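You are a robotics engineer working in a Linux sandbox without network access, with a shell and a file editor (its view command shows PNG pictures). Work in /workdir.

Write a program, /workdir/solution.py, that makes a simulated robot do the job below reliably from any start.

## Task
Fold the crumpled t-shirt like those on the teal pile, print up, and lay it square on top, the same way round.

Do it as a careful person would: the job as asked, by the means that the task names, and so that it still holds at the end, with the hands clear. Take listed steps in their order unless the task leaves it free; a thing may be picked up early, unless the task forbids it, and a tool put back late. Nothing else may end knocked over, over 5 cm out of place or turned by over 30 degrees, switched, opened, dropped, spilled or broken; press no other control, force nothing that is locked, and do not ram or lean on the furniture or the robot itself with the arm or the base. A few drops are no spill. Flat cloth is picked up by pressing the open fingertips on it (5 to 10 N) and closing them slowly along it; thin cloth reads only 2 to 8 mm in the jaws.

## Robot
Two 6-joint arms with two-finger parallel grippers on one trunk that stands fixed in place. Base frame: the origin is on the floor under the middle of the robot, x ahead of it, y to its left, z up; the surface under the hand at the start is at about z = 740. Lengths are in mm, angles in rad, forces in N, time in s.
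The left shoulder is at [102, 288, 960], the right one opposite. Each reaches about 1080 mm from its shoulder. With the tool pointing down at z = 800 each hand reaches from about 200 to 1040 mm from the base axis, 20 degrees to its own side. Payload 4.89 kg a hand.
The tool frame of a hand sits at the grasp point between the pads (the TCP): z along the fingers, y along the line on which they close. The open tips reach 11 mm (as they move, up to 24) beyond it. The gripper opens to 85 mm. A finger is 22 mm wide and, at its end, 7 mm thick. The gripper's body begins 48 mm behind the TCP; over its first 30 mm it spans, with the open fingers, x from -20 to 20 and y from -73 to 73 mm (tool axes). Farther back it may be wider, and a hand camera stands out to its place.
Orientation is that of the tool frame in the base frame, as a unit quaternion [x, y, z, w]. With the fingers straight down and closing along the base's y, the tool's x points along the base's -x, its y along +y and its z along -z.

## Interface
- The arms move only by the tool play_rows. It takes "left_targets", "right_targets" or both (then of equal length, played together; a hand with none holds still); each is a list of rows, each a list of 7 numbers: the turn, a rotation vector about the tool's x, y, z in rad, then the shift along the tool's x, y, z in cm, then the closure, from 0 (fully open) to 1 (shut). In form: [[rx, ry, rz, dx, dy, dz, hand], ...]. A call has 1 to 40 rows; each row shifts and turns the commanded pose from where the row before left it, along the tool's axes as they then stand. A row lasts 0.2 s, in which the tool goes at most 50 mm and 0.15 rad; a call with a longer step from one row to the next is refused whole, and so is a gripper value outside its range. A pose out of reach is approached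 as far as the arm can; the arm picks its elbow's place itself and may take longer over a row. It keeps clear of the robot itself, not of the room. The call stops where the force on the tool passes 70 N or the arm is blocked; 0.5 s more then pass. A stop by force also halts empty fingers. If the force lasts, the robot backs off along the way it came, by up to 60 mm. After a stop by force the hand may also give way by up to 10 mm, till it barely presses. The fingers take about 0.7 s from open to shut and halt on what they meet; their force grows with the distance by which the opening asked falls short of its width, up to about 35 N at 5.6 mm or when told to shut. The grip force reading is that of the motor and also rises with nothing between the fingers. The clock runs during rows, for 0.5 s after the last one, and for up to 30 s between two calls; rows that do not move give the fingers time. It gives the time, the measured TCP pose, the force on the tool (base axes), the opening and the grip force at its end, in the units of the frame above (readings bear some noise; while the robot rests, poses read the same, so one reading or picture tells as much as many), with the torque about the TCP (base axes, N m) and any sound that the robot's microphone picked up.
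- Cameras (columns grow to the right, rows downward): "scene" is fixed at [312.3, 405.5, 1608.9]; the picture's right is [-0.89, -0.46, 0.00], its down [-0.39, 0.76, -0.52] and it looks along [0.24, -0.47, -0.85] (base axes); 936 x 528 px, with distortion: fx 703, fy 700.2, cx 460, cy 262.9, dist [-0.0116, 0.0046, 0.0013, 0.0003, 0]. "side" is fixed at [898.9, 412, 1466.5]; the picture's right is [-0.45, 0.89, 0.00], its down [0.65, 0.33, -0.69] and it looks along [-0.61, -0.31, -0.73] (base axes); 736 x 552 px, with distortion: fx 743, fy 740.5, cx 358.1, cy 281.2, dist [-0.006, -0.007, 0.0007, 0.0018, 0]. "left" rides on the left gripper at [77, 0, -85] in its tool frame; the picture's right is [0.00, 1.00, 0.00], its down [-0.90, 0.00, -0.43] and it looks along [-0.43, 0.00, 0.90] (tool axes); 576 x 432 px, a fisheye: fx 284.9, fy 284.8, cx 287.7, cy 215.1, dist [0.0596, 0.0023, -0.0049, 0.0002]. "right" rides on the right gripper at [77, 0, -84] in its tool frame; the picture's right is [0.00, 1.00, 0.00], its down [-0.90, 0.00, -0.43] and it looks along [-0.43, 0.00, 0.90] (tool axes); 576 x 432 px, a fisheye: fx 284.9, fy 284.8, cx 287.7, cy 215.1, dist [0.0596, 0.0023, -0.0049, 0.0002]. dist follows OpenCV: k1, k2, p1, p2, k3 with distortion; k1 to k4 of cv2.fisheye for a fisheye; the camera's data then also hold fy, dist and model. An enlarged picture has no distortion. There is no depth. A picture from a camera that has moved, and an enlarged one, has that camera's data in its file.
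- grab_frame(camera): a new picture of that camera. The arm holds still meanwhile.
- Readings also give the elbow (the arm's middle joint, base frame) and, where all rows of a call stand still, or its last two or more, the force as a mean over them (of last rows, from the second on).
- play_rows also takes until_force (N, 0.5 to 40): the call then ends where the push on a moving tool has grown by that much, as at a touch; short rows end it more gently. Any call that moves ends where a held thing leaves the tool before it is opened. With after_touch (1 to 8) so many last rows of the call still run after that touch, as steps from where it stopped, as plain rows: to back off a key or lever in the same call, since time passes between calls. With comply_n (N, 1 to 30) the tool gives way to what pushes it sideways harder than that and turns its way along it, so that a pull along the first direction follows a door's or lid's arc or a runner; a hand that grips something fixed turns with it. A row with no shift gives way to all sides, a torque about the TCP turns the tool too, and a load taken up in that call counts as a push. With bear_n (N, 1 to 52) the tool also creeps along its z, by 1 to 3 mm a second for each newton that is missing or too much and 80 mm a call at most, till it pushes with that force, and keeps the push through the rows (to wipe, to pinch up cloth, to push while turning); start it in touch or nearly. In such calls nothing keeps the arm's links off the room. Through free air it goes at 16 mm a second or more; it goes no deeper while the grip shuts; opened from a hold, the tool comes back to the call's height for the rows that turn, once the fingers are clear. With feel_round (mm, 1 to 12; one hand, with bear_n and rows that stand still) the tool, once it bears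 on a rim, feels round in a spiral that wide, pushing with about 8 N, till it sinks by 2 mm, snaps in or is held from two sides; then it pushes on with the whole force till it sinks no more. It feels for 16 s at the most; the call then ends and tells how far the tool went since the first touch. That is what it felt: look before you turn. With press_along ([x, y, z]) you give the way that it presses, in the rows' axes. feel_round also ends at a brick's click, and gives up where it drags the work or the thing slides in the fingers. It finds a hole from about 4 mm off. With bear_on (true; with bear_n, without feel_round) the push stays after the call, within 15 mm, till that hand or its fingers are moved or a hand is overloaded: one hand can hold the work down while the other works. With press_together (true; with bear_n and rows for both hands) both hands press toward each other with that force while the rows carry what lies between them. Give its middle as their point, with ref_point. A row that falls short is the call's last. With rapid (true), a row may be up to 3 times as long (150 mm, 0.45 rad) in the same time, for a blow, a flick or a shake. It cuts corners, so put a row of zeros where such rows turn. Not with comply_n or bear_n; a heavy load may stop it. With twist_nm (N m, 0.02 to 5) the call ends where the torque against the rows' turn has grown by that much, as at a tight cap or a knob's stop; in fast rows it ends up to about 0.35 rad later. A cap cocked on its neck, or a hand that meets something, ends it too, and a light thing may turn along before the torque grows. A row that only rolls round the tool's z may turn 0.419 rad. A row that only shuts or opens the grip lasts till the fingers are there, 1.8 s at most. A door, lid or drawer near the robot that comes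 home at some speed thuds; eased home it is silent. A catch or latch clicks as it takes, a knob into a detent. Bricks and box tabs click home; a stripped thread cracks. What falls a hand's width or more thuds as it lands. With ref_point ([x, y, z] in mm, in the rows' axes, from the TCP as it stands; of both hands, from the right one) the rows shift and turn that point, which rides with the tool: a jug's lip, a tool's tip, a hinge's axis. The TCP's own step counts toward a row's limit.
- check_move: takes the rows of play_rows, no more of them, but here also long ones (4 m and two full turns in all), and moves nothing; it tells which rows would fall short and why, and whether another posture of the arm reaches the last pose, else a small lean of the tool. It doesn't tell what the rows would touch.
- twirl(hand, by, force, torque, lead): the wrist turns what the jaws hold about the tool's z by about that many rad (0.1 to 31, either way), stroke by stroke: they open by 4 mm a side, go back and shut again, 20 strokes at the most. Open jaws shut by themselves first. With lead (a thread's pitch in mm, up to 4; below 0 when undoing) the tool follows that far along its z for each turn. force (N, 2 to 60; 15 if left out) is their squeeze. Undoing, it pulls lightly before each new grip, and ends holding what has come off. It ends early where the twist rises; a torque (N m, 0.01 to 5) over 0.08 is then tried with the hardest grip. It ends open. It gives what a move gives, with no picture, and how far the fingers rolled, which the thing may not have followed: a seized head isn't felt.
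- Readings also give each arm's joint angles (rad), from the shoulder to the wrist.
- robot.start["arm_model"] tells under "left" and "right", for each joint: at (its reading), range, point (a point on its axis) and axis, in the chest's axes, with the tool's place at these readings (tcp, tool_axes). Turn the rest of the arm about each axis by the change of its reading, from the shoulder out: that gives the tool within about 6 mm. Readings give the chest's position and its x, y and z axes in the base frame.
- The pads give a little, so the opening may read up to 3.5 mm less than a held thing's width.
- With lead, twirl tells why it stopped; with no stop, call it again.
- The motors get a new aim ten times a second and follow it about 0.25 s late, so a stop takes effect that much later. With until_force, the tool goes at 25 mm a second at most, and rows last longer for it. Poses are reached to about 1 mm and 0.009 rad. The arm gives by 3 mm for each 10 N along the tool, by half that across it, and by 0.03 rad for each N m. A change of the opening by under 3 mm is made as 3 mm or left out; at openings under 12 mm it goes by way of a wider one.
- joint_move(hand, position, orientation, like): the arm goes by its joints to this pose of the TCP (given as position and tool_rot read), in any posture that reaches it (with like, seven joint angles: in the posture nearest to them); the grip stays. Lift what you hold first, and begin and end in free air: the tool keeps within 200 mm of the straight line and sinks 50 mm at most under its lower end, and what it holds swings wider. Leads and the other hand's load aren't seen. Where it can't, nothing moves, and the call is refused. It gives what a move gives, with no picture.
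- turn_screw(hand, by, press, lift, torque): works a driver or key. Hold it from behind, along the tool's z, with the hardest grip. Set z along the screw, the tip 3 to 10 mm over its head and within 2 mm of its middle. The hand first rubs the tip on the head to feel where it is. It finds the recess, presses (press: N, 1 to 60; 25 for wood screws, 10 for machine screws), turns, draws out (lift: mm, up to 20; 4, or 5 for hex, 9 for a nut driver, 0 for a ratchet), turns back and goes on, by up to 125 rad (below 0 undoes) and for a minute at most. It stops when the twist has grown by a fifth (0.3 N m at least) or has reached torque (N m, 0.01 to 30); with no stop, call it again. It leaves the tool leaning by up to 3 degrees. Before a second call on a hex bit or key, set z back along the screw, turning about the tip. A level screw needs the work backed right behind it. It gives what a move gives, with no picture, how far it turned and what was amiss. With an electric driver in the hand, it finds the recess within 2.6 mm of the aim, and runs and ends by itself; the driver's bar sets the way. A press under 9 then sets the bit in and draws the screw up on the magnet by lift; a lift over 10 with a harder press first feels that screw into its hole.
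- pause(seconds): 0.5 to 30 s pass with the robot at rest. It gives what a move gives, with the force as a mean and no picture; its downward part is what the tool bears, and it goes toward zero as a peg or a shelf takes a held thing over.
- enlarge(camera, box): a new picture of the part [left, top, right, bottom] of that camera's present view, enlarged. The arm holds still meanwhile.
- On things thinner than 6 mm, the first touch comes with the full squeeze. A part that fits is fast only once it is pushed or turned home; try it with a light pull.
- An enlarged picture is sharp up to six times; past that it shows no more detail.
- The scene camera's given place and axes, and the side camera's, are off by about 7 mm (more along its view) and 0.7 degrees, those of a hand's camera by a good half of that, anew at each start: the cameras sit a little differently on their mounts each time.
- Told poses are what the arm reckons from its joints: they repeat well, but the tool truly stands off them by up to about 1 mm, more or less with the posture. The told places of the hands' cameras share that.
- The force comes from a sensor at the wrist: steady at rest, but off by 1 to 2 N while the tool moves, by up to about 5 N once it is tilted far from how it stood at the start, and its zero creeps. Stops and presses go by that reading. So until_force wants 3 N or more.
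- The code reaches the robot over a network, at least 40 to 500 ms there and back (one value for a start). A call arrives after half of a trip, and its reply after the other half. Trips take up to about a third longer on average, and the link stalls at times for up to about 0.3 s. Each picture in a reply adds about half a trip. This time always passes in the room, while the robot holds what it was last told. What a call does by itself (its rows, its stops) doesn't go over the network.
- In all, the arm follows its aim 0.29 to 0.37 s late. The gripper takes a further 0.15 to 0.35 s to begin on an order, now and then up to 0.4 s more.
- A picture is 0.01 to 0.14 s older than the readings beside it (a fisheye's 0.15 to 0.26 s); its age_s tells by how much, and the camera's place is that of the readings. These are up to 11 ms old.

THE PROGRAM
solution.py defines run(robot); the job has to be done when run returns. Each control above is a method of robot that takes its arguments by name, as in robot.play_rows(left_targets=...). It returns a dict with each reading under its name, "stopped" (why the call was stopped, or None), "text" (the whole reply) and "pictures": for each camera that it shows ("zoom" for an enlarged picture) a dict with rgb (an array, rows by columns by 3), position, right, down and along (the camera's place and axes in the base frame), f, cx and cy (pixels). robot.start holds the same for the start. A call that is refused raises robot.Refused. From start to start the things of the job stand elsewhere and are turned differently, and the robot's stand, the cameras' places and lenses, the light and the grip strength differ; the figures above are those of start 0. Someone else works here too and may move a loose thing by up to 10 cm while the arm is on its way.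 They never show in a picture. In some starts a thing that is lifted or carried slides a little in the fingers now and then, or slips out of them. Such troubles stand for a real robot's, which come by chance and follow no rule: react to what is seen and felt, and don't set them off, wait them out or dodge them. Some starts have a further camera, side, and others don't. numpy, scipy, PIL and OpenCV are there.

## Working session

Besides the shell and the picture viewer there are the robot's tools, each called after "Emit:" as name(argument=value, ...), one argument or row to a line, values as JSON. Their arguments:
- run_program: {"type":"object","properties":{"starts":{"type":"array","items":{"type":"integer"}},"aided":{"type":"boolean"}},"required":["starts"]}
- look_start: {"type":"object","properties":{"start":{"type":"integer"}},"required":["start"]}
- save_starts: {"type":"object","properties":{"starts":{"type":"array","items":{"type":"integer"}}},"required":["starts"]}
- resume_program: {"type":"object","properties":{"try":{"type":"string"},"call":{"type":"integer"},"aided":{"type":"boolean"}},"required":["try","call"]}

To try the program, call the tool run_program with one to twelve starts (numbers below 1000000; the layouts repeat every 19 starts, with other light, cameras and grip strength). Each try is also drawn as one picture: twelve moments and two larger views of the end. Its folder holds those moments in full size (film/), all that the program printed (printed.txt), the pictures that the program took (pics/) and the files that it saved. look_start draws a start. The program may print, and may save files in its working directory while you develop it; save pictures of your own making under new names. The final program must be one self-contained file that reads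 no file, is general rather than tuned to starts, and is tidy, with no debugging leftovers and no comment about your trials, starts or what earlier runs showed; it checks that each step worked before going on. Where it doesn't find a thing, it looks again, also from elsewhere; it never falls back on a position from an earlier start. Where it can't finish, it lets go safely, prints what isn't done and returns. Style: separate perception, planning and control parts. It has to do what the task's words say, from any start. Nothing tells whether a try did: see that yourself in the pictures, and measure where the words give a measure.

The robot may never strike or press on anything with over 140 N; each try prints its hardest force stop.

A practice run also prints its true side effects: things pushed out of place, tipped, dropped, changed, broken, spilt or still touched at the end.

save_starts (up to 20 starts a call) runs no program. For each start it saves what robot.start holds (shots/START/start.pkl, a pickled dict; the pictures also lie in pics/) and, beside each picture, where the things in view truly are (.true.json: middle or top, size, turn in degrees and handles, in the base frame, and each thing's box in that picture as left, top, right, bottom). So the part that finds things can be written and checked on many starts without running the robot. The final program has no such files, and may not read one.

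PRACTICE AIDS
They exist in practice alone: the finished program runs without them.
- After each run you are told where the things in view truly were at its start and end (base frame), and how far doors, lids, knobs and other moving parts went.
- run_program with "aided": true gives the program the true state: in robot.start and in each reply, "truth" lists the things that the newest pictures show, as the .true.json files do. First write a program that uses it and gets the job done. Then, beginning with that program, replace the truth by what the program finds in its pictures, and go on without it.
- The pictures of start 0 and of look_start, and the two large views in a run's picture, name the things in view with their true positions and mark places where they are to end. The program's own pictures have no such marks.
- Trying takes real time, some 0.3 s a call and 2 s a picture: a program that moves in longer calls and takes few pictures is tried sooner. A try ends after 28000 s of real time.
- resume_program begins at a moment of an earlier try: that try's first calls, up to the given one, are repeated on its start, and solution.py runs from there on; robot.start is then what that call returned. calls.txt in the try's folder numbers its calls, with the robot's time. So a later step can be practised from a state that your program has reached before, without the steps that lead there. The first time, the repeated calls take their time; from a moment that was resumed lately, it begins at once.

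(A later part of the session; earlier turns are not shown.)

```bash
cd /workdir; cat src/d_plans.py
```

```text
# --------------------------------------------------------------------------
# Planning: where to take the cloth
# --------------------------------------------------------------------------

Spot = namedtuple("Spot", "point closing")     # a place to pinch, and the line on which the fingers close
Hold = namedtuple("Hold", "spots span depth")  # two spots, the cloth between them and how far it hangs

NECK, SHOULDER, CUFF, HEM_CORNER = HALF_OUTLINE[[2, 4, 5, 8]]
REACH = CUFF[0]
PINCH_GAP = 48.0
ROLL_HEIGHT = 190.0   # low enough for both ends of the shirt to stay on the table
RUN_UP = 27.0         # how far a hand goes before it pushes the pile
FOLD_LIP = 10.0       # how far inside the end of the pile the fingertips let go of the last fold


def tip_spot(tip, inset):
    return Spot(tip[0] + inset * tip[1], tip[1])


def on_table(spot, room):
    """The nearest spot at which no fingertip goes over the table's edge."""
    return spot._replace(point=np.clip(spot.point, [room.front + 36, room.right], [room.back, room.left - 36]))


def edge_spot(patch, frame, local, inward):
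    """The first spot, going inward near a point of the shirt, where both fingertips stand on the cloth."""
    inward = frame.vector(unit(vec(inward)))
    line = frame.point(local) + np.arange(-20, 60)[:, None] * inward
    finger = (PINCH_GAP / 2 + 4) * across(inward)
    depths = np.minimum(patch.depth(line + finger), patch.depth(line - finger))
    return Spot(line[np.argmax(depths >= min(15, depths.max()))], across(inward))


class Side:
    """What shows of one side of a matched shirt: the frames of its shoulder and hem, and its jutting points."""

    def __init__(self, match, sign):
        self.match, self.patch, self.sign = match, match.patch, sign
        self.shoulder = match.part(vec(170 * sign, 45), 180)
        self.hem = match.part(HEM_CORNER * [sign, 1], 150)
        self.corner = self.tip_near(self.hem or match.frame, HEM_CORNER, 40 if self.hem else 130)
        self.cuff = self.shoulder and self.tip_near(self.shoulder, CUFF, 40)
        self.neck = match.print_up and self.tip_near(match.frame, NECK, 40)

    def tip_near(self, frame, local, radius):
        point = frame.point(local * [self.sign, 1])
        return next((tip for tip in self.patch.tips() if norm(tip[0] - point) < radius), None)

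    def twisted(self):
        """Whether front and back have shifted against each other: a pleat then shortens and splays the side."""
        if not (self.shoulder and self.hem):
            return False
        corner = HEM_CORNER * [self.sign, 1]
        return dot(self.shoulder.local(self.hem.point(corner)) - corner, vec(self.sign, -1)) > 48

    def seam_spot(self):
        """A spot on the fold of the side seam near the hem, where one pinch takes both front and back."""
        patch, frame = self.patch, self.hem or self.shoulder
        out, down = (frame.local(patch.outline) * [self.sign, 1]).T
        seam = (patch.normals @ frame.vector([self.sign, 0]) > 0.88) & (abs(out - HEM_CORNER[0]) < 120) & (down > 400)
        near = seam & (abs(down[seam].max(initial=0) - (36 if self.hem else 65) - down) < 26)
        if near.sum() < 5:
            return None
        edge, inward = patch.outline[near].mean(0), -unit(patch.normals[near].mean(0))
        return Spot(edge + 10 * inward, across(inward)) if patch.depth(edge + 150 * inward) > 0 else None

    def seam_hold(self):
        """Shoulder and hem end of the side seam: the shirt hangs open from them."""
        bottom = self.shoulder and (self.seam_spot() or self.corner and tip_spot(self.corner, 28))
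        if not bottom:
            return None
        top = edge_spot(self.patch, self.shoulder, SHOULDER * [self.sign, 1], [-0.4 * self.sign, 0.9])
        return Hold([top, bottom], norm(HEM_CORNER - SHOULDER), SHOULDER[0] + REACH)

    def fold_hold(self, widths, flatness):
        """Both ends of the side fold of a shirt that lies flat and print up, for its widths at collar and hem."""
        if not (self.shoulder and self.hem and self.match.print_up and self.patch.area > 0.75 * SHIRT.area):
            return None
        if self.twisted() or self.match.flatness(self.sign, self.shoulder) < flatness:
            return None
        first, last = widths / 2 + np.clip(0.6 * self.print_shift(), -14, 14)
        top, bottom = vec(self.sign * first, np.interp(first, *HALF_OUTLINE[:6].T)), vec(self.sign * last, LENGTH)
        return Hold([edge_spot(self.patch, self.shoulder, top, [0, 1]), edge_spot(self.patch, self.hem, bottom, [0, -1])],
                    norm(bottom - top), first + REACH)

    def print_shift(self):
        """How much nearer to this side the print lies than the outline has it."""
        square = self.match.squares[self.sign < 0]
        if square is None:
            return 0.0
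        ends = self.shoulder.point([self.sign * 135, 30]), self.hem.point([self.sign * 135, LENGTH])
        return 135 - PRINT_PITCH / 2 - abs(dot(square - ends[0], across(unit(ends[1] - ends[0]))))


def cross_spots(patch, strip, level):
    """Spots on both long edges of a shirt with folded sides, so far from its collar."""
    return [edge_spot(patch, strip.frame, [side * strip.width / 2, level], [-side, 0]) for side in (1, -1)]


def loose_tips(plan, patch):
    """The jutting points of loose cloth: first those that lie on the table, are sharp and hung lowest."""
    return sorted(patch.tips(), key=lambda tip: plan.parallax_at(tip[0]) / 60 - tip[2] + tip[0][0] / 300)


def is_cuff(patch, tip):
    """Whether a jutting point is one of the two corners of a sleeve's straight end."""
    return any(105 < norm(other[0] - tip[0]) < 175 and abs(dot(other[1], tip[1])) < 0.5
               and abs(patch.depth(np.linspace(other[0], tip[0], 8))).max() < 6 for other in patch.tips())


def top_spot(pile, attempt):
    """Where to feel for cloth that lies on the pile."""
    return Spot(pile.frame.point([(0, 110), (0, 260), (80, 180), (-80, 180)][attempt % 4]), pile.frame.vector([0, 1]))


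def tail_spot(patch, held):
    """The end of a drawn-out bundle that is farthest from the hand that holds it."""
    end = patch.outline[norm(patch.outline - held).argmax()]
    return tip_spot((end, unit(patch.points[norm(patch.points - end) < 50].mean(0) - end)), 22)


# --------------------------------------------------------------------------
# Planning: how the hands get there
# --------------------------------------------------------------------------

def fingertip(gap):
    """How far the fingertips stand beyond the TCP at this opening."""
    return 11 + 13 * (1 - (gap / FULL_GAP) ** 2.4)


def fingertips(poses):
    return {hand: pose.point + fingertip(pose.gap) * pose.axes[:, 2] for hand, pose in poses.items()}


def yaw_of(axes):
    return wrap(heading(axes[:, 1]) - math.pi / 2)


def view_pose(eye, pitch):
    """The open hand's pose whose camera stands at `eye` and looks `pitch` ahead of straight down."""
    axes = tool_axes(0, pitch - 0.44)
    return Pose(vec(eye) - axes @ [77, 0, -85], axes, FULL_GAP)


def best_poses(paths, options, gap):
    """From each hand's options (costs, points, axes), those that the arms can take at once, the best first."""
    usable = {}
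    for hand, (costs, points, axes) in options.items():
        keep = paths.feasible(hand, points, axes)[1] & (paths.arms[hand].slack(points, axes) > 22) & (costs < np.inf)
        usable[hand] = costs[keep], points[keep], axes[keep], paths.arms[hand].solve(points, axes)[1][keep, 4:]
    costs, points, axes, spheres = zip(*usable.values())
    total = costs[0]
    if len(options) == 2:
        apart = norm(spheres[0][:, None, :, None] - spheres[1][:, None]) - Arm.RADII[4:, None] - Arm.RADII[4:]
        apart = apart.min((2, 3))
        total = costs[0][:, None] + costs[1] + 0.02 * np.maximum(90 - apart, 0) + np.where(apart < 35, np.inf, 0)
    for flat in np.argsort(total, None)[:24]:
        if total.flat[flat] < np.inf:
            picks = zip(options, points, axes, np.unravel_index(flat, total.shape))
            yield total.flat[flat], {hand: Pose(p[k], a[k], gap) for hand, p, a, k in picks}


def pinch_options(paths, hand, spot, turn, care, floor):
    """Poses with both fingertips on a spot that stay comfortable after a turn."""
    skew, flip, tilt = (part.ravel() for part in np.meshgrid(
        np.arange(-5, 5) * math.pi / 10, [1, -1], np.arange(-5, 6) * 0.15))
    yaw = wrap(heading(spot.closing) + flip * math.pi / 2 + skew)
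    axes = rotation(yaw[:, None] * UP) @ rotation(tilt[:, None] * [0, -1, 0]) @ tool_axes()
    points = vec(spot.point, floor) - fingertip(PINCH_GAP) * axes[..., 2] + 11 * abs(axes[:, 2, :1]) * UP
    joints, usable = paths.feasible(hand, points + 80 * UP, axes)
    costs = care * abs(skew) + 1.5 * abs(tilt) + 0.1 * abs(joints[:, 5]) + 0.2 * abs(yaw + turn)
    return np.where(usable & (abs(yaw + turn) < 2.2), costs, np.inf), points, axes


def pinch_choices(paths, spots, turn=0.0, care=1.0, floor=TABLE):
    """Poses (hand -> Pose) for pinching the spots (hand -> Spot) at once, with their cost, the best first."""
    options = {hand: pinch_options(paths, hand, spot, turn, care, floor) for hand, spot in spots.items()}
    return list(best_poses(paths, options, PINCH_GAP))


def tow_legs(paths, poses, stops):
    """Legs that take two holding hands' fingertips through stops (hand -> point), as upright as they can be."""
    leans = np.array([[a, b, 0] for a, b in itertools.product(np.arange(-6, 7) * 0.15, repeat=2) if math.hypot(a, b) < 0.96])
    axes = {hand: rotation(leans) @ tool_axes(yaw_of(poses[hand].axes)) for hand in HANDS}
    legs = []
    for stop in stops:
        options = {hand: (norm(leans) ** 2 + norm(axes[hand][..., 2] - poses[hand].axes[:, 2]) ** 2,
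                          stop[hand] - fingertip(0) * axes[hand][..., 2], axes[hand]) for hand in HANDS}
        found = paths.first(poses, ([leg] for _, leg in best_poses(paths, options, 0.0)))
        if not found:
            return None
        legs += found
        poses = found[0]
    return legs


def shifted(poses, shift):
    return {hand: pose._replace(point=pose.point + shift) for hand, pose in poses.items()}


def approaches(now, poses):
    """Ways to hover over the poses: from above, or low from each hand's own side."""
    hover = shifted(poses, 30 * UP)
    yield [{hand: pose._replace(point=vec(pose.point[:2], np.clip(now[hand].point[2], *pose.point[2] + [50, 180])))
            for hand, pose in poses.items()}, hover]
    for spread in ((0, 200), (200, 0), (200, 200), (0, 350), (350, 0)) if len(poses) == 2 else ():
        yield [{hand: poses[hand]._replace(point=poses[hand].point + [0, SIDE[hand] * out, 130])
                for hand, out in zip(HANDS, spread)}, shifted(poses, 80 * UP), hover]


class Line(namedtuple("Line", "span yaws")):
    """Both hands side by side with cloth between them."""

    def straight(self):
        return self._replace(yaws=dict.fromkeys(HANDS, 0.0))

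    def eased(self, slack):
        return self._replace(span=self.span - slack)

    def at(self, x, y, z, tilt=0.0, angle=0.0):
        """The poses with their middle at a place, facing the heading `angle` and tilted toward it."""
        half = self.span / 2 * across(direction(angle))
        axes = rotation([0, 0, angle]) @ rotation([0, -tilt, 0])
        return {hand: Pose(vec(vec(x, y) + SIDE[hand] * half, z), axes @ tool_axes(self.yaws[hand])) for hand in HANDS}


def line_of(poses):
    """Two holding hands as they will stand side by side."""
    apart = poses["left"].point - poses["right"].point
    turn = wrap(math.pi / 2 - heading(apart))
    return Line(norm(apart), {hand: np.clip(wrap(yaw_of(poses[hand].axes) + turn), -2.2, 2.2) for hand in HANDS})


def lifts(poses, x, y, z):
    """Ways for two hands to lift what they hold and to stand side by side at a place or a little ahead of it."""
    line = line_of(poses)
    middle = (poses["left"].point + poses["right"].point)[:2] / 2
    for ahead, rise, turned in itertools.product((0, 80), (300, 130), (line, line.straight())):
        yield [shifted(poses, 60 * UP), turned.eased(20).at(np.clip(middle[0], 450, 680), middle[1], TABLE + rise),
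               turned.at(x + ahead, y, z)]


def roll_stops(tips, pile, pile_top):
    """The way of two fingertips (hand -> point) that draw a shirt's middle over its hem and onto the pile."""
    first = np.mean(list(tips.values()), axis=0)[:2]
    last, half = pile.frame.point([0, pile.length - FOLD_LIP]), norm(tips["left"] - tips["right"]) / 2
    length, rise = norm(last - first), pile_top - TABLE
    profile = (30, 0.6 * ROLL_HEIGHT), (110, ROLL_HEIGHT), (length / 2, ROLL_HEIGHT), (length - 140, ROLL_HEIGHT), (length, rise + 26)
    stops = []
    for way, height in profile:
        share, stop = way / length, {}
        for hand, tip in tips.items():
            end = last + pile.frame.vector([math.copysign(half, dot(tip[:2] - first, pile.frame.vector([1, 0]))), 0])
            stop[hand] = vec(tip[:2] + share * (end - tip[:2]), TABLE + height)
        stops.append(stop)
    return stops


def roll_choices(paths, spots, pile, pile_top):
    """Poses for pinching two spots from which the hands get to the pile, those that lean least first."""
    choices = []
    for order in (spots, spots[::-1]):
        stops = roll_stops({hand: spot.point for hand, spot in zip(HANDS, order)}, pile, pile_top)
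        for cost, poses in pinch_choices(paths, dict(zip(HANDS, order)), care=4)[:4]:
            legs = tow_legs(paths, poses, stops)
            if legs:
                choices.append((cost + sum(4 * (1 + pose.axes[2, 2]) for pose in legs[-1].values()), poses))
    return [poses for _, poses in sorted(choices, key=lambda choice: choice[0])]


def beside(block, side, tilt, facing, along=0.0, clear=0.0):
    """Open fingertips side by side at the foot of a block's long side, leaning away from it."""
    axes = tool_axes(heading(block.frame.vector([facing, 0])), -tilt * side * facing)
    touch = block.frame.point([side * (block.width / 2 + 11 * math.cos(tilt) + clear), block.length / 2 - along])
    return Pose(vec(touch, TABLE + 5 + 11 * abs(math.sin(tilt))) - fingertip(FULL_GAP) * axes[:, 2], axes, FULL_GAP)


def pushes(pile, y):
    """Ways for one hand to slide the pile to a y, or else a part of the way there."""
    if not pile.upright():
        pile = Block(None, pile.length + 10, pile.width).placed(pile.centre(), wrap(pile.frame.angle, math.pi) + math.pi / 2)
    way = y - pile.centre()[1]
    for share, tilt, hand in itertools.product((1, 0.5), (0.12, 0, -0.12, -0.24, -0.36, -0.48), HANDS[::-1]):
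        goal = pile.moved([0, share * way])
        first, home, last = ({hand: beside(block, -np.sign(way), tilt, -1, clear=clear)}
                             for block, clear in ((pile, 5 + RUN_UP), (goal, 5), (goal, 35)))
        yield [shifted(first, 130 * UP), shifted(first, 65 * UP), first, home, last, shifted(last, 130 * UP)]


def turns(pile, goal):
    """Ways for both hands to take the pile by its long sides and to turn it onto a block's place."""
    turn = wrap(goal.frame.angle - pile.frame.angle)
    facing = np.sign(math.cos(pile.frame.angle + turn / 2))
    leans = (0.12, 0.12), (0, 0.12), (0.12, 0), (0, 0), (-0.12, 0), (0, -0.12)
    for tilts, along in itertools.product(leans, (0, 55, 110, -55)):
        near, held, last = ({hand: beside(block, SIDE[hand], tilt, facing, along, clear) for hand, tilt in zip(HANDS, tilts)}
                            for block, clear in ((pile, 30), (pile, 0), (goal, 30)))
        yield [shifted(near, 100 * UP), shifted(near, 65 * UP), near, held, *carried(held, pile, goal), last, shifted(last, 100 * UP)]


def frame_between(poses):
    """The frame midway between two hands, with its x toward the left one."""
    left, right = (point[:2] for point in map(fingertips(poses).get, HANDS))
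    return Frame((left + right) / 2, heading(left - right))


def carried(poses, block, goal):
    """Legs that take two hands along with a block onto another's place; it turns where it stands upright."""
    turn, legs = wrap(goal.frame.angle - block.frame.angle), []
    for share in np.linspace(0, 1, 10)[1:]:
        way = share ** 3 if block.upright() else 1 - (1 - share) ** 3
        spin, centre = rotation(share * turn * UP), block.centre() + [share, way] * (goal.centre() - block.centre())
        legs.append({hand: Pose(vec(centre, 0) + spin @ (pose.point - vec(block.centre(), 0)), spin @ pose.axes)
                     for hand, pose in poses.items()})
    return legs
```

```bash
cd /workdir; cat src/b_perception.py
```

```text
# --------------------------------------------------------------------------
# Perception
# --------------------------------------------------------------------------

TABLE = 740.0        # height of the work surface
CELL = 3.0           # size of a cell of the plan views


def project(picture, points):
    """Columns and rows at which a hand camera sees base-frame points; far off where it cannot."""
    offset = points - picture["position"]
    x, y, z = (offset @ picture[axis] for axis in ("right", "down", "along"))
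    radius = np.hypot(x, y) + 1e-9
    angle = np.arctan2(radius, z)
    scale = angle * np.polyval([*picture["dist"][3::-1], 1], angle ** 2) / radius
    scale = np.where(angle < 1.2, scale, 1e9)
    return picture["f"] * x * scale + picture["cx"], picture["fy"] * y * scale + picture["cy"]


def classify(rgb):
    """Per pixel: brightness, and whether it is teal cloth, yellow print or orange print."""
    image = cv2.GaussianBlur(rgb.astype("f4"), (0, 0), 0.7) + 1
    grey = image.mean(2)
    image /= np.median(image[grey > np.percentile(grey, 75)], axis=0)
    red, green, blue = np.moveaxis(image, 2, 0)
    teal = (red < 0.38 * (green + blue)) & (green > 0.06) & (green < 0.8) & (blue < 1.4 * green)
    warm = (blue < 0.55 * red) & (red > 0.25)
    yellow = warm & (green > 0.68 * red)
    return np.dstack([np.log(grey), teal, yellow, warm & ~yellow]).astype("f4")


def free_sight(picture, chains):
    """The pixels that no finger and no arm (chains of spheres: x, y, z, radius) hides."""
    free = np.ones(picture["rgb"].shape[:2], "u1")
    free[int(0.8 * len(free)):] = 0
    for chain in chains:
        chain = np.linspace(chain[:-1], chain[1:], 6).reshape(-1, 4)
        columns, rows = project(picture, chain[:, :3])
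        sizes = 1.3 * picture["f"] * chain[:, 3] / norm(chain[:, :3] - picture["position"])
        for column, row, size in zip(columns, rows, sizes):
            if abs(column) + abs(row) < 3000:
                cv2.circle(free, (int(column), int(row)), int(size), 0, -1)
    return free


def signed_depth(mask):
    """How far each cell lies inside a region; negative outside."""
    return (ndi.distance_transform_edt(mask) - ndi.distance_transform_edt(~mask) + 0.5 - mask) * CELL


class Patch:
    """A region of the plan, with its outline."""

    def __init__(self, mask, origin):
        cells = np.argwhere(mask)
        low = cells.min(0) - 60
        self.origin = origin + low * CELL
        self.points = origin + cells * CELL
        self.area = len(cells) * CELL ** 2
        self.centre = self.points.mean(0)
        self.mask = np.zeros(cells.max(0) - low + 60, bool)
        self.mask[tuple((cells - low).T)] = True
        self.depths = ndi.gaussian_filter(signed_depth(self.mask), 0.7)
        self.slopes = np.dstack(np.gradient(ndi.gaussian_filter(self.depths, 2)))
        contours = cv2.findContours(self.mask.astype("u1"), cv2.RETR_EXTERNAL, cv2.CHAIN_APPROX_NONE)[0]
        line = ndi.gaussian_filter1d(max(contours, key=len)[:, 0, ::-1] * CELL, 1, axis=0, mode="wrap")
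        length = np.r_[0, np.cumsum(norm(np.diff(line, axis=0)))]
        marks = np.arange(0, length[-1], 6.0)
        line = self.origin + np.c_[np.interp(marks, length, line[:, 0]), np.interp(marks, length, line[:, 1])]
        self.normals = -self.inward(line)
        self.outline = line + self.normals * CELL / 2

    @classmethod
    def of_polygon(cls, corners):
        origin = corners.min(0)
        fine = np.round((corners - origin) / CELL * 8).astype("i4")
        mask = np.zeros(fine.max(0) // 8 + 2, "u1")
        cv2.fillPoly(mask, [fine[:, ::-1].copy()], 1, shift=3)
        return cls(mask > 0, origin)

    def cell(self, points):
        index = np.clip(np.rint((points - self.origin) / CELL), 0, np.array(self.mask.shape) - 1).astype(int)
        return index[..., 0], index[..., 1]

    def depth(self, points):
        """How far points lie inside the outline; negative outside."""
        return self.depths[self.cell(points)]

    def inward(self, points):
        return unit(self.slopes[self.cell(points)])

    def tips(self):
        """The outline's jutting points as (point, inward direction, sharpness), the sharpest first."""
        fill = ndi.gaussian_filter(self.mask.astype("f4"), 28 / CELL)[self.cell(self.outline)]
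        found = []
        for index in np.argsort(fill):
            point = self.outline[index]
            if fill[index] < 0.44 and all(norm(point - other) > 60 for other, _, _ in found):
                near = self.points[norm(self.points - point) < 50]
                found.append((point, unit(near.mean(0) - point), 1 - 2 * fill[index]))
        return found


class Plan:
    """What the pictures show on a level plane. Cloth is where no picture sees anything else."""

    def __init__(self, pictures, low, high, height=TABLE + 4):
        self.origin = np.array(low, float)
        self.grid = np.stack(np.meshgrid(*(np.arange(a, b, CELL) for a, b in zip(low, high)), indexing="ij"), -1)
        points = np.dstack([self.grid, np.full(self.grid.shape[:2], height)])
        layers = []
        for picture in pictures:
            maps = [part.astype("f4") for part in project(picture, points)]
            layer = cv2.remap(picture["classes"], *maps, cv2.INTER_LINEAR)
            layer[cv2.remap(picture["free"], *maps, cv2.INTER_NEAREST) == 0] = np.nan
            layers.append(layer)
        layers = np.array(layers)
        sees = ~np.isnan(layers[..., 0])
        self.seen = sees.any(0)
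        self.brightness = layers[..., 0]
        self.yellow, self.orange = (np.nansum(layers[..., k], 0) > 0.4 * sees.sum(0) for k in (2, 3))
        depths = np.zeros(sees.shape)
        for depth, layer, visible in zip(depths, layers, sees):
            cloth = ndi.binary_fill_holes(ndi.binary_closing(layer[..., 1:].sum(-1) > 0.5, iterations=2))
            depth[visible] = signed_depth(cloth | ~visible)[visible]
        self.cloth = (depths.sum(0) > 0) & (depths.min(0) > -5)
        self.parallax = np.ptp(depths, axis=0) * sees.all(0)

    def patches(self, allowed=True):
        """The larger pieces of cloth, the largest first."""
        labels, count = ndi.label(ndi.binary_opening(ndi.binary_fill_holes(self.cloth & allowed)))
        sizes = np.bincount(labels.ravel())[1:] * CELL ** 2
        return [Patch(labels == k + 1, self.origin) for k in np.argsort(-sizes) if sizes[k] > 12000]

    def parallax_at(self, point):
        """How far the pictures disagree about the outline here: little where it lies on the plane."""
        return self.parallax[norm(self.grid - point) < 25].mean()

    def squares(self, patch):
        """The middles of the print's yellow and orange squares on a patch; None for a hidden one."""
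        middles = []
        for colour in (self.yellow, self.orange):
            marks = ndi.binary_opening(ndi.binary_fill_holes(colour), iterations=2) & (patch.depth(self.grid) > 0)
            labels, count = ndi.label(ndi.binary_closing(marks, iterations=2))
            square = self.grid[labels == np.bincount(labels.ravel())[1:].argmax() + 1] if count else []
            middles.append(vec(cv2.minAreaRect(square.astype("f4"))[0]) if len(square) * CELL ** 2 > 1500 else None)
        return middles

    def edge(self, axis, start, sign, band):
        """Where the bare table top ends, going from `start` along an axis within a band of the other."""
        grid = np.moveaxis(self.grid, axis, 0)[::sign]
        along, other = grid[:, 0, axis], grid[0, :, 1 - axis]
        bare = np.where(ndi.binary_dilation(self.cloth, iterations=8), np.nan, self.brightness)
        bare = np.moveaxis(bare, axis + 1, 0)[::sign, :, (other > band[0]) & (other < band[1])]
        steps = np.diff(bare, axis=0).reshape(len(bare) - 1, -1)
        slope = np.array([np.nanmedian(step) if np.isfinite(step).sum() > 20 else 0 for step in steps])
        falls = np.flatnonzero(((along[1:] - start) * sign > 0) & (np.convolve(slope, np.ones(10), "same") < -0.09))
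        if not len(falls):
            raise Trouble("an edge of the table is not in view")
        return along[1 + falls[0] + slope[falls[0]:falls[0] + 20].argmin()]


class Frame(namedtuple("Frame", "origin angle")):
    """A place and heading on the plan. A shirt's x runs across it, its y from the collar to the hem."""

    def vector(self, local):
        axis = direction(self.angle)
        return np.asarray(local, float) @ np.array([axis, across(axis)])

    def point(self, local):
        return self.origin + self.vector(local)

    def local(self, points):
        return Frame(0, -self.angle).vector(points - self.origin)

    def relative(self, frame):
        """Another frame as seen from this one."""
        return Frame(self.local(frame.origin), wrap(frame.angle - self.angle))

    def absolute(self, frame):
        return Frame(self.point(frame.origin), self.angle + frame.angle)


# The flat shirt: half of its outline from the back of the neck round to the hem, and its print.
HALF_OUTLINE = np.array([[0, 26], [42, 20], [76, 0], [92, 15], [201, 56], [358, 168],
                         [282, 287], [236, 268], [235, 665]], float)
SHIRT = Patch.of_polygon(np.vstack([HALF_OUTLINE, HALF_OUTLINE[:0:-1] * [-1, 1]]))
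LENGTH = HALF_OUTLINE[-1, 1]
PRINT_LEVEL, PRINT_PITCH = 196.0, 138.0
PRINT_LEAD = 20.0    # how much nearer to the collar end the print of a well-laid shirt shows than the pile's


def print_frame(yellow, orange):
    """The shirt's frame as its two coloured squares give it, if both show at their proper distance."""
    if yellow is None or orange is None or abs(norm(yellow - orange) / PRINT_PITCH - 1) > 0.2:
        return None
    frame = Frame((yellow + orange) / 2, heading(yellow - orange))
    return Frame(frame.point([0, -PRINT_LEVEL]), frame.angle)


class Match:
    """The pose of the flat shirt that explains most of a patch's outline."""

    def __init__(self, patch, squares):
        self.patch, self.squares = patch, squares
        frames = [self.refine(frame) for frame in self.guesses()]
        printed = print_frame(*squares)
        if printed:
            frames.append(self.refine(printed))

        def shows_print(frame):
            spots = [frame.point([side * PRINT_PITCH / 2, PRINT_LEVEL]) for side in (1, -1)]
            return sum(seen is not None and norm(seen - spot) < 50 for seen, spot in zip(squares, spots))

        scores = [self.score(frame.local(patch.outline), Frame(0, -frame.angle).vector(patch.normals), 7)
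                  * 6 + 200 * shows_print(frame) for frame in frames]
        self.frame, self.quality = frames[np.argmax(scores)], max(scores)
        self.print_up = shows_print(self.frame) > 0

    @staticmethod
    def score(points, normals, spread):
        depth = SHIRT.depth(points)
        along = np.exp(-0.5 * (depth / spread) ** 2) * (dot(SHIRT.inward(points), normals) < -0.85)
        return (along - np.clip((-depth - 15) / 40, 0, 0.6)).sum(-1)

    def guesses(self):
        """The best distinct ways of laying a piece of the shirt's outline on a piece of the patch's."""
        def pieces(outline, every):
            ahead, behind = np.roll(outline, -7, 0)[::every], np.roll(outline, 7, 0)[::every]
            return (ahead + behind) / 2 @ [1, 1j], unit(ahead - behind) @ [1, 1j]

        (places, runs), (own_places, own_runs) = pieces(self.patch.outline, 8), pieces(SHIRT.outline, 2)
        turns = (runs[:, None] / own_runs).ravel()
        origins = np.repeat(places, len(own_places)) - turns * np.tile(own_places, len(places))
        points = (self.patch.outline[::5] @ [1, 1j] - origins[:, None]) / turns[:, None]
        normals = self.patch.normals[::5] @ [1, 1j] / turns[:, None]
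        scores = self.score(np.dstack([points.real, points.imag]), np.dstack([normals.real, normals.imag]), 12)
        kept = []
        for k in np.argsort(-scores)[:300]:
            if len(kept) < 12 and all(abs(origins[k] - origins[j]) + 300 * abs(turns[k] - turns[j]) > 60 for j in kept):
                kept.append(k)
        return [Frame(vec(origins[k].real, origins[k].imag), np.angle(turns[k])) for k in kept]

    def refine(self, frame, centre=np.zeros(2), radius=np.inf, spreads=(20, 14, 10, 8, 7, 7)):
        """The frame moved to fit the patch's outline, within a radius round a point of the shirt."""
        lever = min(radius, 300)
        for spread in spreads:
            points = frame.local(self.patch.outline)
            depth, inward = SHIRT.depth(points), SHIRT.inward(points)
            agree = (dot(frame.vector(inward), self.patch.normals) < -0.8) & (norm(points - centre) < radius)
            weight = np.exp(-0.25 * (depth / spread) ** 2) * agree
            rates = np.c_[inward, dot(across(points - centre), inward) / lever] * weight[:, None]
            change = np.linalg.solve(rates.T @ rates + 0.3 * np.eye(3), rates.T @ (depth * weight))
            moved = Frame(frame.point(centre + change[:2]), frame.angle + change[2] / lever)
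            frame = Frame(moved.point(-centre), moved.angle)
        return frame

    def fits(self, frame):
        """Which points of the flat shirt's outline the patch's outline follows."""
        points = frame.point(SHIRT.outline)
        return ((abs(self.patch.depth(points)) < 10)
                & (dot(self.patch.inward(points), frame.vector(SHIRT.normals)) < -0.75))

    def flatness(self, sign, frame):
        """The share of one half of the flat shirt's outline that the patch follows, starting from a frame."""
        frame = self.refine(frame, vec(200 * sign, 330), 400)
        return self.fits(frame)[SHIRT.outline[:, 0] * sign > 60].mean()

    def part(self, centre, radius):
        """The frame of the part of the shirt round a point of its outline, if that part lies flat."""
        frame = self.refine(self.frame, centre, radius, (45, 35, 25, 18, 12, 9, 7))
        near = norm(SHIRT.outline - centre) < radius
        if self.fits(frame)[near].mean() > 0.7 and abs(wrap(frame.angle - self.frame.angle)) < 0.4:
            return frame
        return None


class Block(namedtuple("Block", "frame width length")):
    """The rectangle of a folded shirt; the frame's origin is the middle of its collar end."""

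    def centre(self):
        return self.frame.point([0, self.length / 2])

    def moved(self, shift):
        return Block(Frame(self.frame.origin + shift, self.frame.angle), self.width, self.length)

    def at_y(self, y):
        return self.moved([0, y - self.centre()[1]])

    def upright(self):
        """Whether its collar points ahead, as on the pile at its own place, rather than sideways."""
        return abs(math.sin(self.frame.angle)) > 0.7

    def placed(self, centre, angle):
        return Block(Frame(Frame(vec(centre), angle).point([0, -self.length / 2]), angle), self.width, self.length)

    def distance(self, points):
        return (abs(self.frame.local(points) - [0, self.length / 2]) - [self.width / 2, self.length / 2]).max(-1)


Room = namedtuple("Room", "front back right left height pile pile_top")


def boxiness(patch):
    """The share of its smallest enclosing rectangle that a patch fills."""
    return patch.area / np.prod(np.array(cv2.minAreaRect(patch.points.astype("f4"))[1]) + CELL)


def squared_frame(patch, frame):
    """A shirt's frame, turned about its print until it runs along the patch's long edges."""
    pivot, angle = frame.point([0, PRINT_LEVEL]), frame.angle
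    for _ in range(2):
        turned = Frame(pivot, angle)
        points, normals = turned.local(patch.outline), Frame(0, -angle).vector(patch.normals)
        sides = [points[side * normals[:, 0] > 0.9] for side in (1, -1)]
        angle -= np.mean([np.polyfit(side[:, 1], side[:, 0], 1)[0] for side in sides if len(side) > 10] or [0])
    return Frame(Frame(pivot, angle).point([0, -PRINT_LEVEL]), angle)


def borders(patch, frame):
    """A folded shirt's outline points in its frame: the side at -x, the side at +x, the end at +y."""
    points, normals = frame.local(patch.outline), Frame(0, -frame.angle).vector(patch.normals)
    return points[normals[:, 0] < -0.7], points[normals[:, 0] > 0.7], points[normals[:, 1] > 0.7]


def measure_strip(plan, patch, width):
    """A shirt that lies print up with its sides folded under, and its worst fault as a share of what may pass."""
    printed = print_frame(*plan.squares(patch))
    if not printed or boxiness(patch) < 0.7:
        return None, np.inf
    frame = squared_frame(patch, printed)
    low, high, end = (np.median(edge[:, axis]) for edge, axis in zip(borders(patch, frame), (0, 0, 1)))
    widest = np.ptp(frame.local(patch.outline)[:, 0])
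    faults = ((high - low - width) / 17, (widest - width) / 27, (low + high) / 2 / 24, (end - LENGTH - 10) / 30,
              wrap(printed.angle - frame.angle) / 0.075, max(0.96 - boxiness(patch), 0) / 0.08)
    return Block(Frame(frame.point([(low + high) / 2, 0]), frame.angle), high - low, end), max(map(abs, faults))


def locate_print(pictures, near, height):
    """The frame of a folded shirt near a place, from its print and its long edges, and its patch."""
    plan = Plan(pictures, near - 330, near + 330, height)
    patch = max(plan.patches(), key=lambda p: p.depth(near), default=None)
    frame = patch and print_frame(*plan.squares(patch))
    if not frame:
        raise Trouble("the pile's print is not in view")
    return squared_frame(patch, frame), patch


def measure_pile(pictures, near):
    """The top shirt of the pile and its height, from two pictures of its print."""
    eyes = np.array([picture["position"] for picture in pictures])
    spots = np.array([locate_print([picture], near, TABLE)[0].point([0, PRINT_LEVEL]) for picture in pictures])
    slopes = (eyes[:, :2] - spots) / (eyes[:, 2:] - TABLE)
    top = TABLE - (spots[0] - spots[1]) @ (slopes[0] - slopes[1]) / norm(slopes[0] - slopes[1]) ** 2
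    frame, patch = locate_print(pictures, near, top - 0.3 * (top - TABLE))
    low, high = frame.local(patch.outline).min(0), frame.local(patch.outline).max(0)
    return Block(frame, 2 * min(-low[0], high[0]), high[1]), top


def stacking_flaw(pile, frame, patch):
    """The worst fault of a shirt on the pile, from its frame and the outline of both, as a share of what may pass."""
    aside, ahead = pile.frame.local(frame.point([0, PRINT_LEVEL])) - [0, PRINT_LEVEL]
    edges = borders(patch, frame)
    jutting = max(np.percentile(sign * edge[:, axis], 98) - np.median(sign * edge[:, axis])
                  for edge, axis, sign in zip(edges, (0, 0, 1), (-1, 1, 1)))
    points = pile.frame.local(patch.outline)
    faults = (aside / 30, (ahead + PRINT_LEAD) / 18, wrap(frame.angle - pile.frame.angle) / 0.07, jutting / 14,
              max(np.ptp(points[:, 0]) - pile.width, 0) / 28, max(abs(points[:, 0]).max() - pile.width / 2, 0) / 24,
              pile.distance(patch.outline).max() / 29)
    return max(map(abs, faults))


def measure_room(pictures, pile, pile_top):
    plan = Plan(pictures, (100, -1400), (1500, 1400), TABLE)
    x, y = pile.centre()
    front, back = (plan.edge(0, x, sign, (y - 150, y + 900)) for sign in (-1, 1))
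    right, left = (plan.edge(1, y, sign, (front + 20, back - 60)) for sign in (-1, 1))
    return Room(front, back, right, left, TABLE, pile, pile_top)
```

```bash
cd /workdir; cat src/e_control.py src/a_geometry.py; cat hx/base.py hx/res.py hx/xa.py hx/cap.py; cat sm.sh; cat dv.py
```

```text
# --------------------------------------------------------------------------
# Control
# --------------------------------------------------------------------------

FAST, BRISK, CALM, SLOW = 140, 100, 70, 40   # mm a row
PINCH_FORCE, CLAMP_FORCE, FIRM_GRIP = 7.0, 8.0, 12.0
SQUEEZE = 4.0                                # mm by which each hand presses in on the pile


class Hands:
    """Plays checked paths on the robot and makes sure that they were followed."""

    def __init__(self, robot):
        self.robot, self.state, self.paths = robot, robot.start, Paths(robot.start)
        self.gaps = {hand: FULL_GAP for hand in HANDS}

    def poses(self):
        return {hand: Pose(vec(self.state[hand + "_position"]),
                           Rotation.from_quat(self.state[hand + "_tool_rot"]).as_matrix(), self.gaps[hand])
                for hand in HANDS}

    def holding(self):
        return [hand for hand in HANDS if self.gaps[hand] == 0
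                and self.state[hand + "_finger_gap"] > 0.7 and self.state[hand + "_grip_force"] > 0.8]

    def span(self):
        return norm(vec(self.state["left_position"]) - self.state["right_position"])

    def call(self, rows, **options):
        try:
            self.state = self.robot.play_rows(**{hand + "_targets": r for hand, r in rows.items()}, **options)
        except self.robot.Refused as refusal:
            raise Trouble(f"a move was refused: {refusal}")
        for hand, r in rows.items():
            self.gaps[hand] = FULL_GAP * (1 - r[-1][6])

    def settle(self):
        self.state = self.robot.pause(seconds=1)

    def move(self, legs, step, **options):
        tracks, held = self.paths.thin(self.paths.tracks(self.poses(), legs), step), self.holding()
        rows = {}
        for hand in {hand for leg in legs for hand in leg}:
            points, axes, gaps = tracks[hand]
            shifts = (np.diff(points, axis=0)[:, None] @ axes[:-1])[:, 0] / 10
            rows[hand] = np.c_[turn_between(axes[:-1], axes[1:]), shifts, 1 - gaps[1:] / FULL_GAP].tolist()
        for first in range(0, len(tracks["left"].point) - 1, 40):
            self.call({hand: r[first:first + 40] for hand, r in rows.items()},
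                      **({"rapid": True} if step > 48 else options))
            if self.state["stopped"]:
                raise Trouble(f"a move was stopped: {self.state['stopped']}")
        for hand, pose in self.poses().items():
            if norm(pose.point - tracks[hand].point[-1]) > 20:
                raise Trouble(f"the {hand} hand fell short")
        self.check_hold(held)

    def check_hold(self, hands):
        for hand in set(hands) - set(self.holding()):
            raise Trouble(f"the {hand} hand has no cloth")

    def go(self, options, step):
        """Follows the first list of legs that the arms can follow."""
        legs = self.paths.first(self.poses(), options)
        if not legs:
            raise Trouble("the hands cannot get there")
        self.move(legs, step)
        return legs

    def begin(self, ways):
        """Takes empty hands, straight or by a detour, to the start of the first way that they can follow."""
        now = self.poses()
        detours = [[]] + [[{hand: Pose(vec(x, now[hand].point[1] + SIDE[hand] * out, max(now[hand].point[2], 1000)),
                                       tool_axes(yaw * yaw_of(now[hand].axes))) for hand in HANDS}]
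                          for yaw, out, x in itertools.product((1, 0), (0, 150), (560, 680))]
        for way, detour in itertools.product(ways, detours):
            if self.paths.first(now, [detour + way]):
                self.move(detour + way[:1], FAST)
                return way[1:]
        raise Trouble("the hands cannot get there")

    def travel(self, goals):
        self.begin([goal] for goal in goals)

    def lower(self, legs):
        """Goes down beside something hard, the last leg by touch."""
        self.move(legs[:1], SLOW)
        self.move(legs[1:2], 10, until_force=15)

    def set_gaps(self, hands, gaps, **options):
        self.call({hand: [[0.0] * 6 + [1 - gap / FULL_GAP] for gap in gaps] for hand in hands}, **options)

    def pinch(self, choices):
        """Presses the open fingertips on the cloth at the first poses that can be reached, and shuts them."""
        now = self.poses()
        legs = self.go((way for poses in choices for way in approaches(now, poses)), FAST)
        self.move([shifted(legs[-1], -23 * UP)], 20)
        empty = list(legs[-1])
        for gap in (PINCH_GAP, 62, 75):
            self.set_gaps(empty, [0.7 * gap, 0.4 * gap, 0], bear_n=PINCH_FORCE)
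            empty = [hand for hand in empty if hand not in self.holding()]
            if not empty or gap == 75:
                break
            now = self.poses()
            self.move([{hand: Pose(now[hand].point + 15 * UP) for hand in empty}], 20)
            self.set_gaps(empty, [gap + 14])
            self.move([{hand: Pose(now[hand].point) for hand in empty}], 20)
        self.check_hold(legs[-1])
        self.tighten()

    def tighten(self):
        """Shuts again those fingers that have halted on the soft cloth before they squeezed it."""
        for gap in (6, 4, 6, 8):
            weak = [hand for hand in self.holding() if self.state[hand + "_grip_force"] < FIRM_GRIP]
            if weak:
                self.set_gaps(weak, [gap, 0])

    def stretch(self, most, force):
        """Draws the hands apart until the cloth between them is taut."""
        now = self.poses()
        apart = unit(now["left"].point - now["right"].point)
        reach = max(most - self.span(), 10) / 2
        for share in (1, 0.7, 0.4, 0.1):
            ends = {hand: now[hand].point + SIDE[hand] * apart * reach * share for hand in HANDS}
            if all(self.paths.feasible(hand, ends[hand], now[hand].axes)[1] for hand in HANDS):
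                break
        count = math.ceil(reach * share / 20)
        self.call({hand: [[0.0, 0.0, 0.0, *((ends[hand] - pose.point) @ pose.axes / count / 10).tolist(), 1.0]] * count
                   for hand, pose in now.items()}, until_force=force)
        self.check_hold(HANDS)

    def clamp(self, poses):
        """Closes in toward the poses until both hands touch; gives the poses at which they would hold fast."""
        now, rows = self.poses(), {}
        for hand, pose in poses.items():
            inward = unit(pose.point - now[hand].point) @ now[hand].axes
            rows[hand] = [[0.0, 0.0, 0.0, *(inward * step / 10).tolist(), 0.0] for step in [5] * 2 + [2] * 17]
        self.call(rows, until_force=CLAMP_FORCE)
        if not self.state["stopped"]:
            raise Trouble("the hands did not meet the pile")
        now = self.poses()
        apart = unit(now["left"].point - now["right"].point)
        return {hand: pose._replace(point=pose.point - SIDE[hand] * SQUEEZE * apart) for hand, pose in now.items()}

    def release(self, hands):
        """Opens the fingers and draws them up out of the cloth."""
        self.set_gaps(hands, [PINCH_GAP])
        now = self.poses()
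        self.go(([{hand: Pose(now[hand].point + 70 * UP - back * now[hand].axes[:, 2]) for hand in hands}]
                 for back in (40, 0, -25)), 46)

    def pictures(self, hands):
        """New pictures from the hands' cameras, classified and with the robot masked out."""
        pictures = []
        for hand in hands:
            picture = dict(self.robot.grab_frame(camera=hand)["pictures"][hand])
            picture.update({key: vec(picture[key]) for key in ("position", "right", "down", "along")})
            picture["classes"] = classify(picture["rgb"])
            picture["free"] = free_sight(picture, self.paths.in_view(hand, self.poses()))
            pictures.append(picture)
        return pictures
import itertools
import math
from collections import Counter, namedtuple
from contextlib import contextmanager, suppress

import cv2
import numpy as np
from scipy import ndimage as ndi
from scipy.spatial.transform import Rotation

HANDS = ("left", "right")
SIDE = {"left": 1, "right": -1}
OTHER = {"left": "right", "right": "left"}
UP = np.array([0.0, 0.0, 1.0])
FULL_GAP = 85.0


class Trouble(Exception):
    """A step cannot be planned or did not work."""


FAULTS = Trouble, ValueError, IndexError   # the last two arise where a picture shows too little to measure


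# --------------------------------------------------------------------------
# Geometry
# --------------------------------------------------------------------------

def vec(*parts):
    return np.hstack(parts).astype(float)


def norm(v):
    return np.linalg.norm(v, axis=-1)


def unit(v):
    return v / np.maximum(norm(v), 1e-9)[..., None]


def dot(a, b):
    return (a * b).sum(-1)


def heading(v):
    return math.atan2(v[1], v[0])


def direction(angle):
    return np.array([math.cos(angle), math.sin(angle)])


def across(v):
    """The plane vector a quarter turn to the left of v."""
    return np.stack([-v[..., 1], v[..., 0]], -1)


def wrap(angle, period=2 * math.pi):
    return (angle + period / 2) % period - period / 2


def rotation(turn):
    turn = np.asarray(turn, float)
    return Rotation.from_rotvec(turn.reshape(-1, 3)).as_matrix().reshape(turn.shape + (3,))


def turn_between(first, second):
    """The rotation vector from one orientation to another, in the axes of the first."""
    change = np.swapaxes(first, -1, -2) @ second
    return Rotation.from_matrix(change.reshape(-1, 3, 3)).as_rotvec().reshape(change.shape[:-1])


def tool_axes(yaw=0.0, tilt=0.0):
    """Fingers down and closing across the heading `yaw`, then tilted toward that heading."""
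    return rotation([0, 0, yaw]) @ rotation([0, -tilt, 0]) @ np.diag([-1.0, 1.0, -1.0])

# ---- dev harness: logging
import os as _os, re as _re, time as _time, pickle as _pickle, sys as _sys, traceback as _tb
_log=open('log.txt','a',buffering=1); _t0=_time.time(); _n=[0]
def say(*a): _print(*a,file=_log)
_print=print
def print(*a): say('>>',*a); _print(*[str(x)[:150] for x in a])
def _who(): return '/'.join([f.name for f in _tb.extract_stack() if f.filename==_who.__code__.co_filename and f.name not in('run','work','step','_call','_who','call','move','set_gaps','_pictures','f','go','begin','<genexpr>')][-2:])
_oc=Hands.call
def _call(s,rows,**o):
    _oc(s,rows,**o); _n[0]+=1; st=s.state
    say(f"#{_n[0]} {_who()} n{len(next(iter(rows.values())))} real {_time.time()-_t0:.0f} clk {st['clock']} {(st['stopped'] or '')[:70]}",*[f"{h[0]}{np.round(st[h+'_position']).astype(int).tolist()} F{st[h+'_contact_force']} gap {st[h+'_finger_gap']} gf {st[h+'_grip_force']}" for h in HANDS if h in rows])
    extra=[l[:200] for l in st['text'].split('\n') if l and not _re.match(r'(clock|left_|right_|chest|left joints|right joints|stopped in row)',l)]
    if extra: say('    ',extra)
Hands.call=_call
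_op=Hands.pictures
def _pictures(s,hands):
    ps=_op(s,hands); _n[0]+=len(ps)
    _pickle.dump(([{k:v for k,v in p.items() if k!='classes'} for p in ps],s.paths.room and [*s.paths.room[:5],[*s.paths.room.pile.frame,*s.paths.room.pile[1:]],s.paths.room.pile_top]),open(f'p{_n[0]:03d}.pkl','wb')); say(f'#{_n[0]} pictures',hands); return ps
Hands.pictures=_pictures
def snap(job,cam='scene'):
    r=job.hands.robot.grab_frame(camera=cam); _n[0]+=1; cv2.imwrite(f's{_n[0]:03d}_{cam}.jpg',r['pictures'][cam]['rgb'][:,:,::-1]); return r
_os_=Bench.survey
def _survey(s):
    _os_(s); r=s.room; say('room',np.round(r[:5]),'pile',r.pile.centre().round(),round(math.degrees(r.pile.frame.angle),1),np.round(r.pile[1:]),round(r.pile_top))
Bench.survey=_survey
_om=Match.__init__
def _match(s,patch,sq):
    _om(s,patch,sq); say('match',round(s.quality),'up',s.print_up,'area',patch.area,[round(float(s.flatness(g,Side(s,g).shoulder)),2) for g in (1,-1) if Side(s,g).shoulder and Side(s,g).hem],[''.join(k[0] for k in('shoulder','hem','corner') if getattr(Side(s,g),k)) for g in (1,-1)])
Match.__init__=_match
def _wrap(name,c=Job):
    o=getattr(c,name)
    def f(s,*a,**k): say('DO',name); return o(s,*a,**k)
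    setattr(c,name,f)
for _k in('draw_out','open_out','fold_sides','roll','clear_pile','set_aside','change_sides'): _wrap(_k)
for _k in('slide_pile','turn_pile'): _wrap(_k,Bench)
START=int(_re.search(r'start(\d+)',_os.getcwd()).group(1))
_ms=measure_strip
def measure_strip(plan,patch,width):
    f,flaw=_ms(plan,patch,width)
    if f:
        p=f.frame.relative(print_frame(*plan.squares(patch)))
        say('folded',f.centre().round(),round(math.degrees(f.frame.angle),1),'w',round(f.width),'W',round(np.ptp(f.frame.local(patch.outline)[:,0])),'l',round(f.length),'off',round(p.point([0,PRINT_LEVEL])[0]),'skew',round(math.degrees(p.angle),1),'box',round(boxiness(patch),2),'flaw',round(flaw,2))
    return f,flaw
_lp=Bench.find_pile
def _lap(s):
    was=s.room.pile; p=_lp(s); say('pile',p.centre().round(),round(math.degrees(p.frame.angle),1),'moved',was.frame.local(p.centre()).round()-[0,round(p.length/2)]); return p
Bench.find_pile=_lap
_sf=stacking_flaw
def stacking_flaw(pile,frame,patch):
    f=_sf(pile,frame,patch); l=pile.frame.local(patch.outline)-[0,pile.length/2]; r=pile.frame.relative(frame)
    say('STACK',round(f,2),'print',(pile.frame.local(frame.point([0,PRINT_LEVEL]))-[0,PRINT_LEVEL]).round(),round(math.degrees(r.angle),1),'box',l.min(0).round(),l.max(0).round(),'W',round(np.ptp(l[:,0])),'pile',np.round(pile[1:]),'jut',[round(np.percentile(g*e[:,a],98)-np.median(g*e[:,a])) for e,a,g in zip(borders(patch,frame),(0,0,1),(-1,1,1))]); return f
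_gf=Hands.pictures
def _pictures(s,hands):
    class R:
        def grab_frame(_,**k):
            r=rob.grab_frame(**k); t=[x for x in r.get('truth',[]) if 'shirt' in x['name']]
            if len(t)>1 and len(hands)==1: say('   truth',[[x['centre'],x.get('neck') or x.get('turn_deg',x.get('turn'))] for x in t])
            return r
    rob=s.robot; s.robot=R()
    try: return _gf(s,hands)
    finally: s.robot=rob
Hands.pictures=_pictures
_why=[]; _ot=Paths.tracks
def _tracks(s,now,legs):
    try: return _ot(s,now,legs)
    except Trouble as t: _why.append(str(t)[4:]); raise
Paths.tracks=_tracks
_og=Hands.go
def go(s,options,step):
    del _why[:]
    try: return _og(s,options,step)
    except Trouble as t: say('WHY',_who(),dict(Counter(_why))); raise
Hands.go=go
_ob=Hands.begin
def begin(s,ways):
    del _why[:]
    try: return _ob(s,ways)
    except Trouble as t: say('WHY',_who(),dict(Counter(_why))); raise
Hands.begin=begin
# ---- dev harness: resuming
def resumed(robot,pkl,park=None):
    first=_pickle.load(open(f'/workdir/shots/{START%19}/start.pkl','rb'))
    if 'arm_model' not in robot.start: say('no arm model')
    for k,v in first.items():
        if k in('arm_model','chest position','chest axes'): robot.start.setdefault(k,v)
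    job=Job(robot); ps,r=_pickle.load(open('/workdir/runs/'+pkl,'rb')); b=job.bench
    b.room=job.paths.room=Room(*r[:5],Block(Frame(*r[5][:2]),*r[5][2:]),r[6]); b.home=b.park=b.room.pile
    if 'left_position' not in robot.start: job.hands.state=robot.pause(seconds=0.5)
    job.hands.gaps={h:(0 if job.hands.state[h+'_finger_gap']<15 else FULL_GAP) for h in HANDS}
    _n[0]=20
    for _ in range(8): say('.')
    return job
def sight(job):
    b=job.bench; plan,patch=b.loose_shirt(b.middle()); m=Match(patch,plan.squares(patch))
    sides=[Side(m,s) for s in (1,-1)]; sides.sort(key=lambda side: m.frame.vector([side.sign, 0])[0])
    return plan,patch,m,sides
def edge_spot2(patch, frame, local, inward, deep):
    inward = frame.vector(unit(vec(inward)))
    line = frame.point(local) + np.arange(-20, 60)[:, None] * inward
    finger = (PINCH_GAP / 2 + 4) * across(inward)
    depths = np.minimum(patch.depth(line + finger), patch.depth(line - finger))
    return Spot(line[np.argmax(depths >= min(deep, depths.max()))], across(inward))
def side_hold(side,deep=10,x=201):
    m=side.match; g=side.sign
    sh=edge_spot2(m.patch, side.shoulder or m.frame, [x*g,np.interp(x,*HALF_OUTLINE[:6].T)], [-0.4*g,0.9],15)
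    hem=edge_spot2(m.patch, side.hem or m.frame, [235*g,665-42], [-g,0],deep)
    return Hold([sh,hem],570,SHOULDER[0]+REACH)
def open2(job,hold):
    say('DO open_out')
    ch=job.pair_choices(hold, job.spreading(hold.depth)[0],care=4)
    if not ch: say('>> no choice'); return False
    job.hands.pinch(ch); job.spread(hold.span+60,hold.depth); return True
def shoulders(job,sides,x=201):
    say('DO shoulders')
    m=sides[0].match; room=job.bench.room
    spots=[edge_spot2(m.patch, s.shoulder or m.frame, [x*s.sign,np.interp(x,*HALF_OUTLINE[:6].T)], [-0.4*s.sign,0.9],15) for s in sides]
    depth=610; end=min(max(room.front+10,340)+depth,room.back-80)
    hang=(max(end-depth-60,330),job.bench.middle(),TABLE+depth+TIP+40); best=[]; now=job.hands.poses()
    for order in (spots,spots[::-1]):
        sp=dict(zip(HANDS,order)); turn=wrap(math.pi/2-heading(sp['left'].point-sp['right'].point))
        if abs(turn)>2.2: continue
        for cost,poses in pinch_choices(job.paths,sp,turn,3):
            if job.paths.first(now,approaches(now,poses)) and job.paths.first(poses,lifts(poses,*hang)): best.append((cost,poses)); break
    if not best: say('>> no choice'); return False
    job.hands.pinch([min(best,key=lambda b:b[0])[1]])
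    o=job.spreading; job.spreading=lambda d:(hang,end)
    job.spread(2*x+40,depth); job.spreading=o; return True
def run(robot):
    if START==33:
        job=resumed(robot,'023_start33/p061.pkl')
        for k in range(4):
            plan,patch,m,sides=sight(job); open2(job,side_hold(sides[0]))
        sight(job)
    if START==20:
        job=resumed(robot,'023_start20/p085.pkl')
        plan,patch,m,sides=sight(job); shoulders(job,sides)
        plan,patch,m,sides=sight(job); any(open2(job,side_hold(s)) for s in sides)
        plan,patch,m,sides=sight(job); shoulders(job,sides,235)
        sight(job)
CAP,REAL=420,3900
#!/bin/bash
for d in "$@"; do echo -n "${d##*/}: "; grep -E "^(match|DO|>>|folded|WHY|STACK|Traceback|${P:-xx})" $d/log.txt | cut -c1-160 | sed -E "s/match //; s/area ([0-9]+)[0-9]{3}\.0/a\1/; s/Trying again//; s/up False/-/; s/up True/UP/; s/DO //; s/'//g; s/_pile//; s/ +/ /g" | uniq | tr '\n' ';' | cut -c1-${W:-700}; echo; done
import pickle,glob,time,sys,re
for f in ('a_geometry','b_perception','c_arms','d_plans'): exec(compile(open(f'/workdir/src/{f}.py').read(),f,'exec'))
from devlib import load_pic, sheet, ortho
sys.path.insert(0,'/workdir/sim')
PILES={0:(502,-374),1:(652,-624),2:(502,-324),3:(452,-324),4:(652,-524),5:(452,-374),6:(652,-424),7:(752,-524),8:(702,-474),9:(452,-524),10:(652,-524),11:(602,-574),12:(452,-624),13:(502,-574),14:(552,-924),15:(452,-524),16:(702,-674),17:(502,-324),18:(452,-524)}
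def load(f):
    ps,r=pickle.load(open(f,'rb'))
    for p in ps: p['classes']=classify(p['rgb'])
    return ps,r and Room(*r[:5],Block(Frame(*r[5][:2]),*r[5][2:]),r[6])
def number(f): return int(re.search(r'start(\d+)',f).group(1))
def look(f):
    d=pickle.load(open(f,'rb')); p=Patch(d['mask'],d['origin']); m=Match.__new__(Match); m.squares=d['sq']; m.patch,m.frame,m.quality,m.print_up=p,Frame(*d['frame']),d['q'],d['up']
    sides=[Side(m,s) for s in (1,-1)]; sides.sort(key=lambda side: m.frame.vector([side.sign, 0])[0]); return d,p,m,sides
def canvas(d,S=4):
    im=cv2.resize(d['im'],None,fx=2/S,fy=2/S,interpolation=cv2.INTER_AREA)
    return np.ascontiguousarray(im),lambda q:(int((d['yr'][1]-q[1])/S),int((d['xr'][1]-q[0])/S))
```

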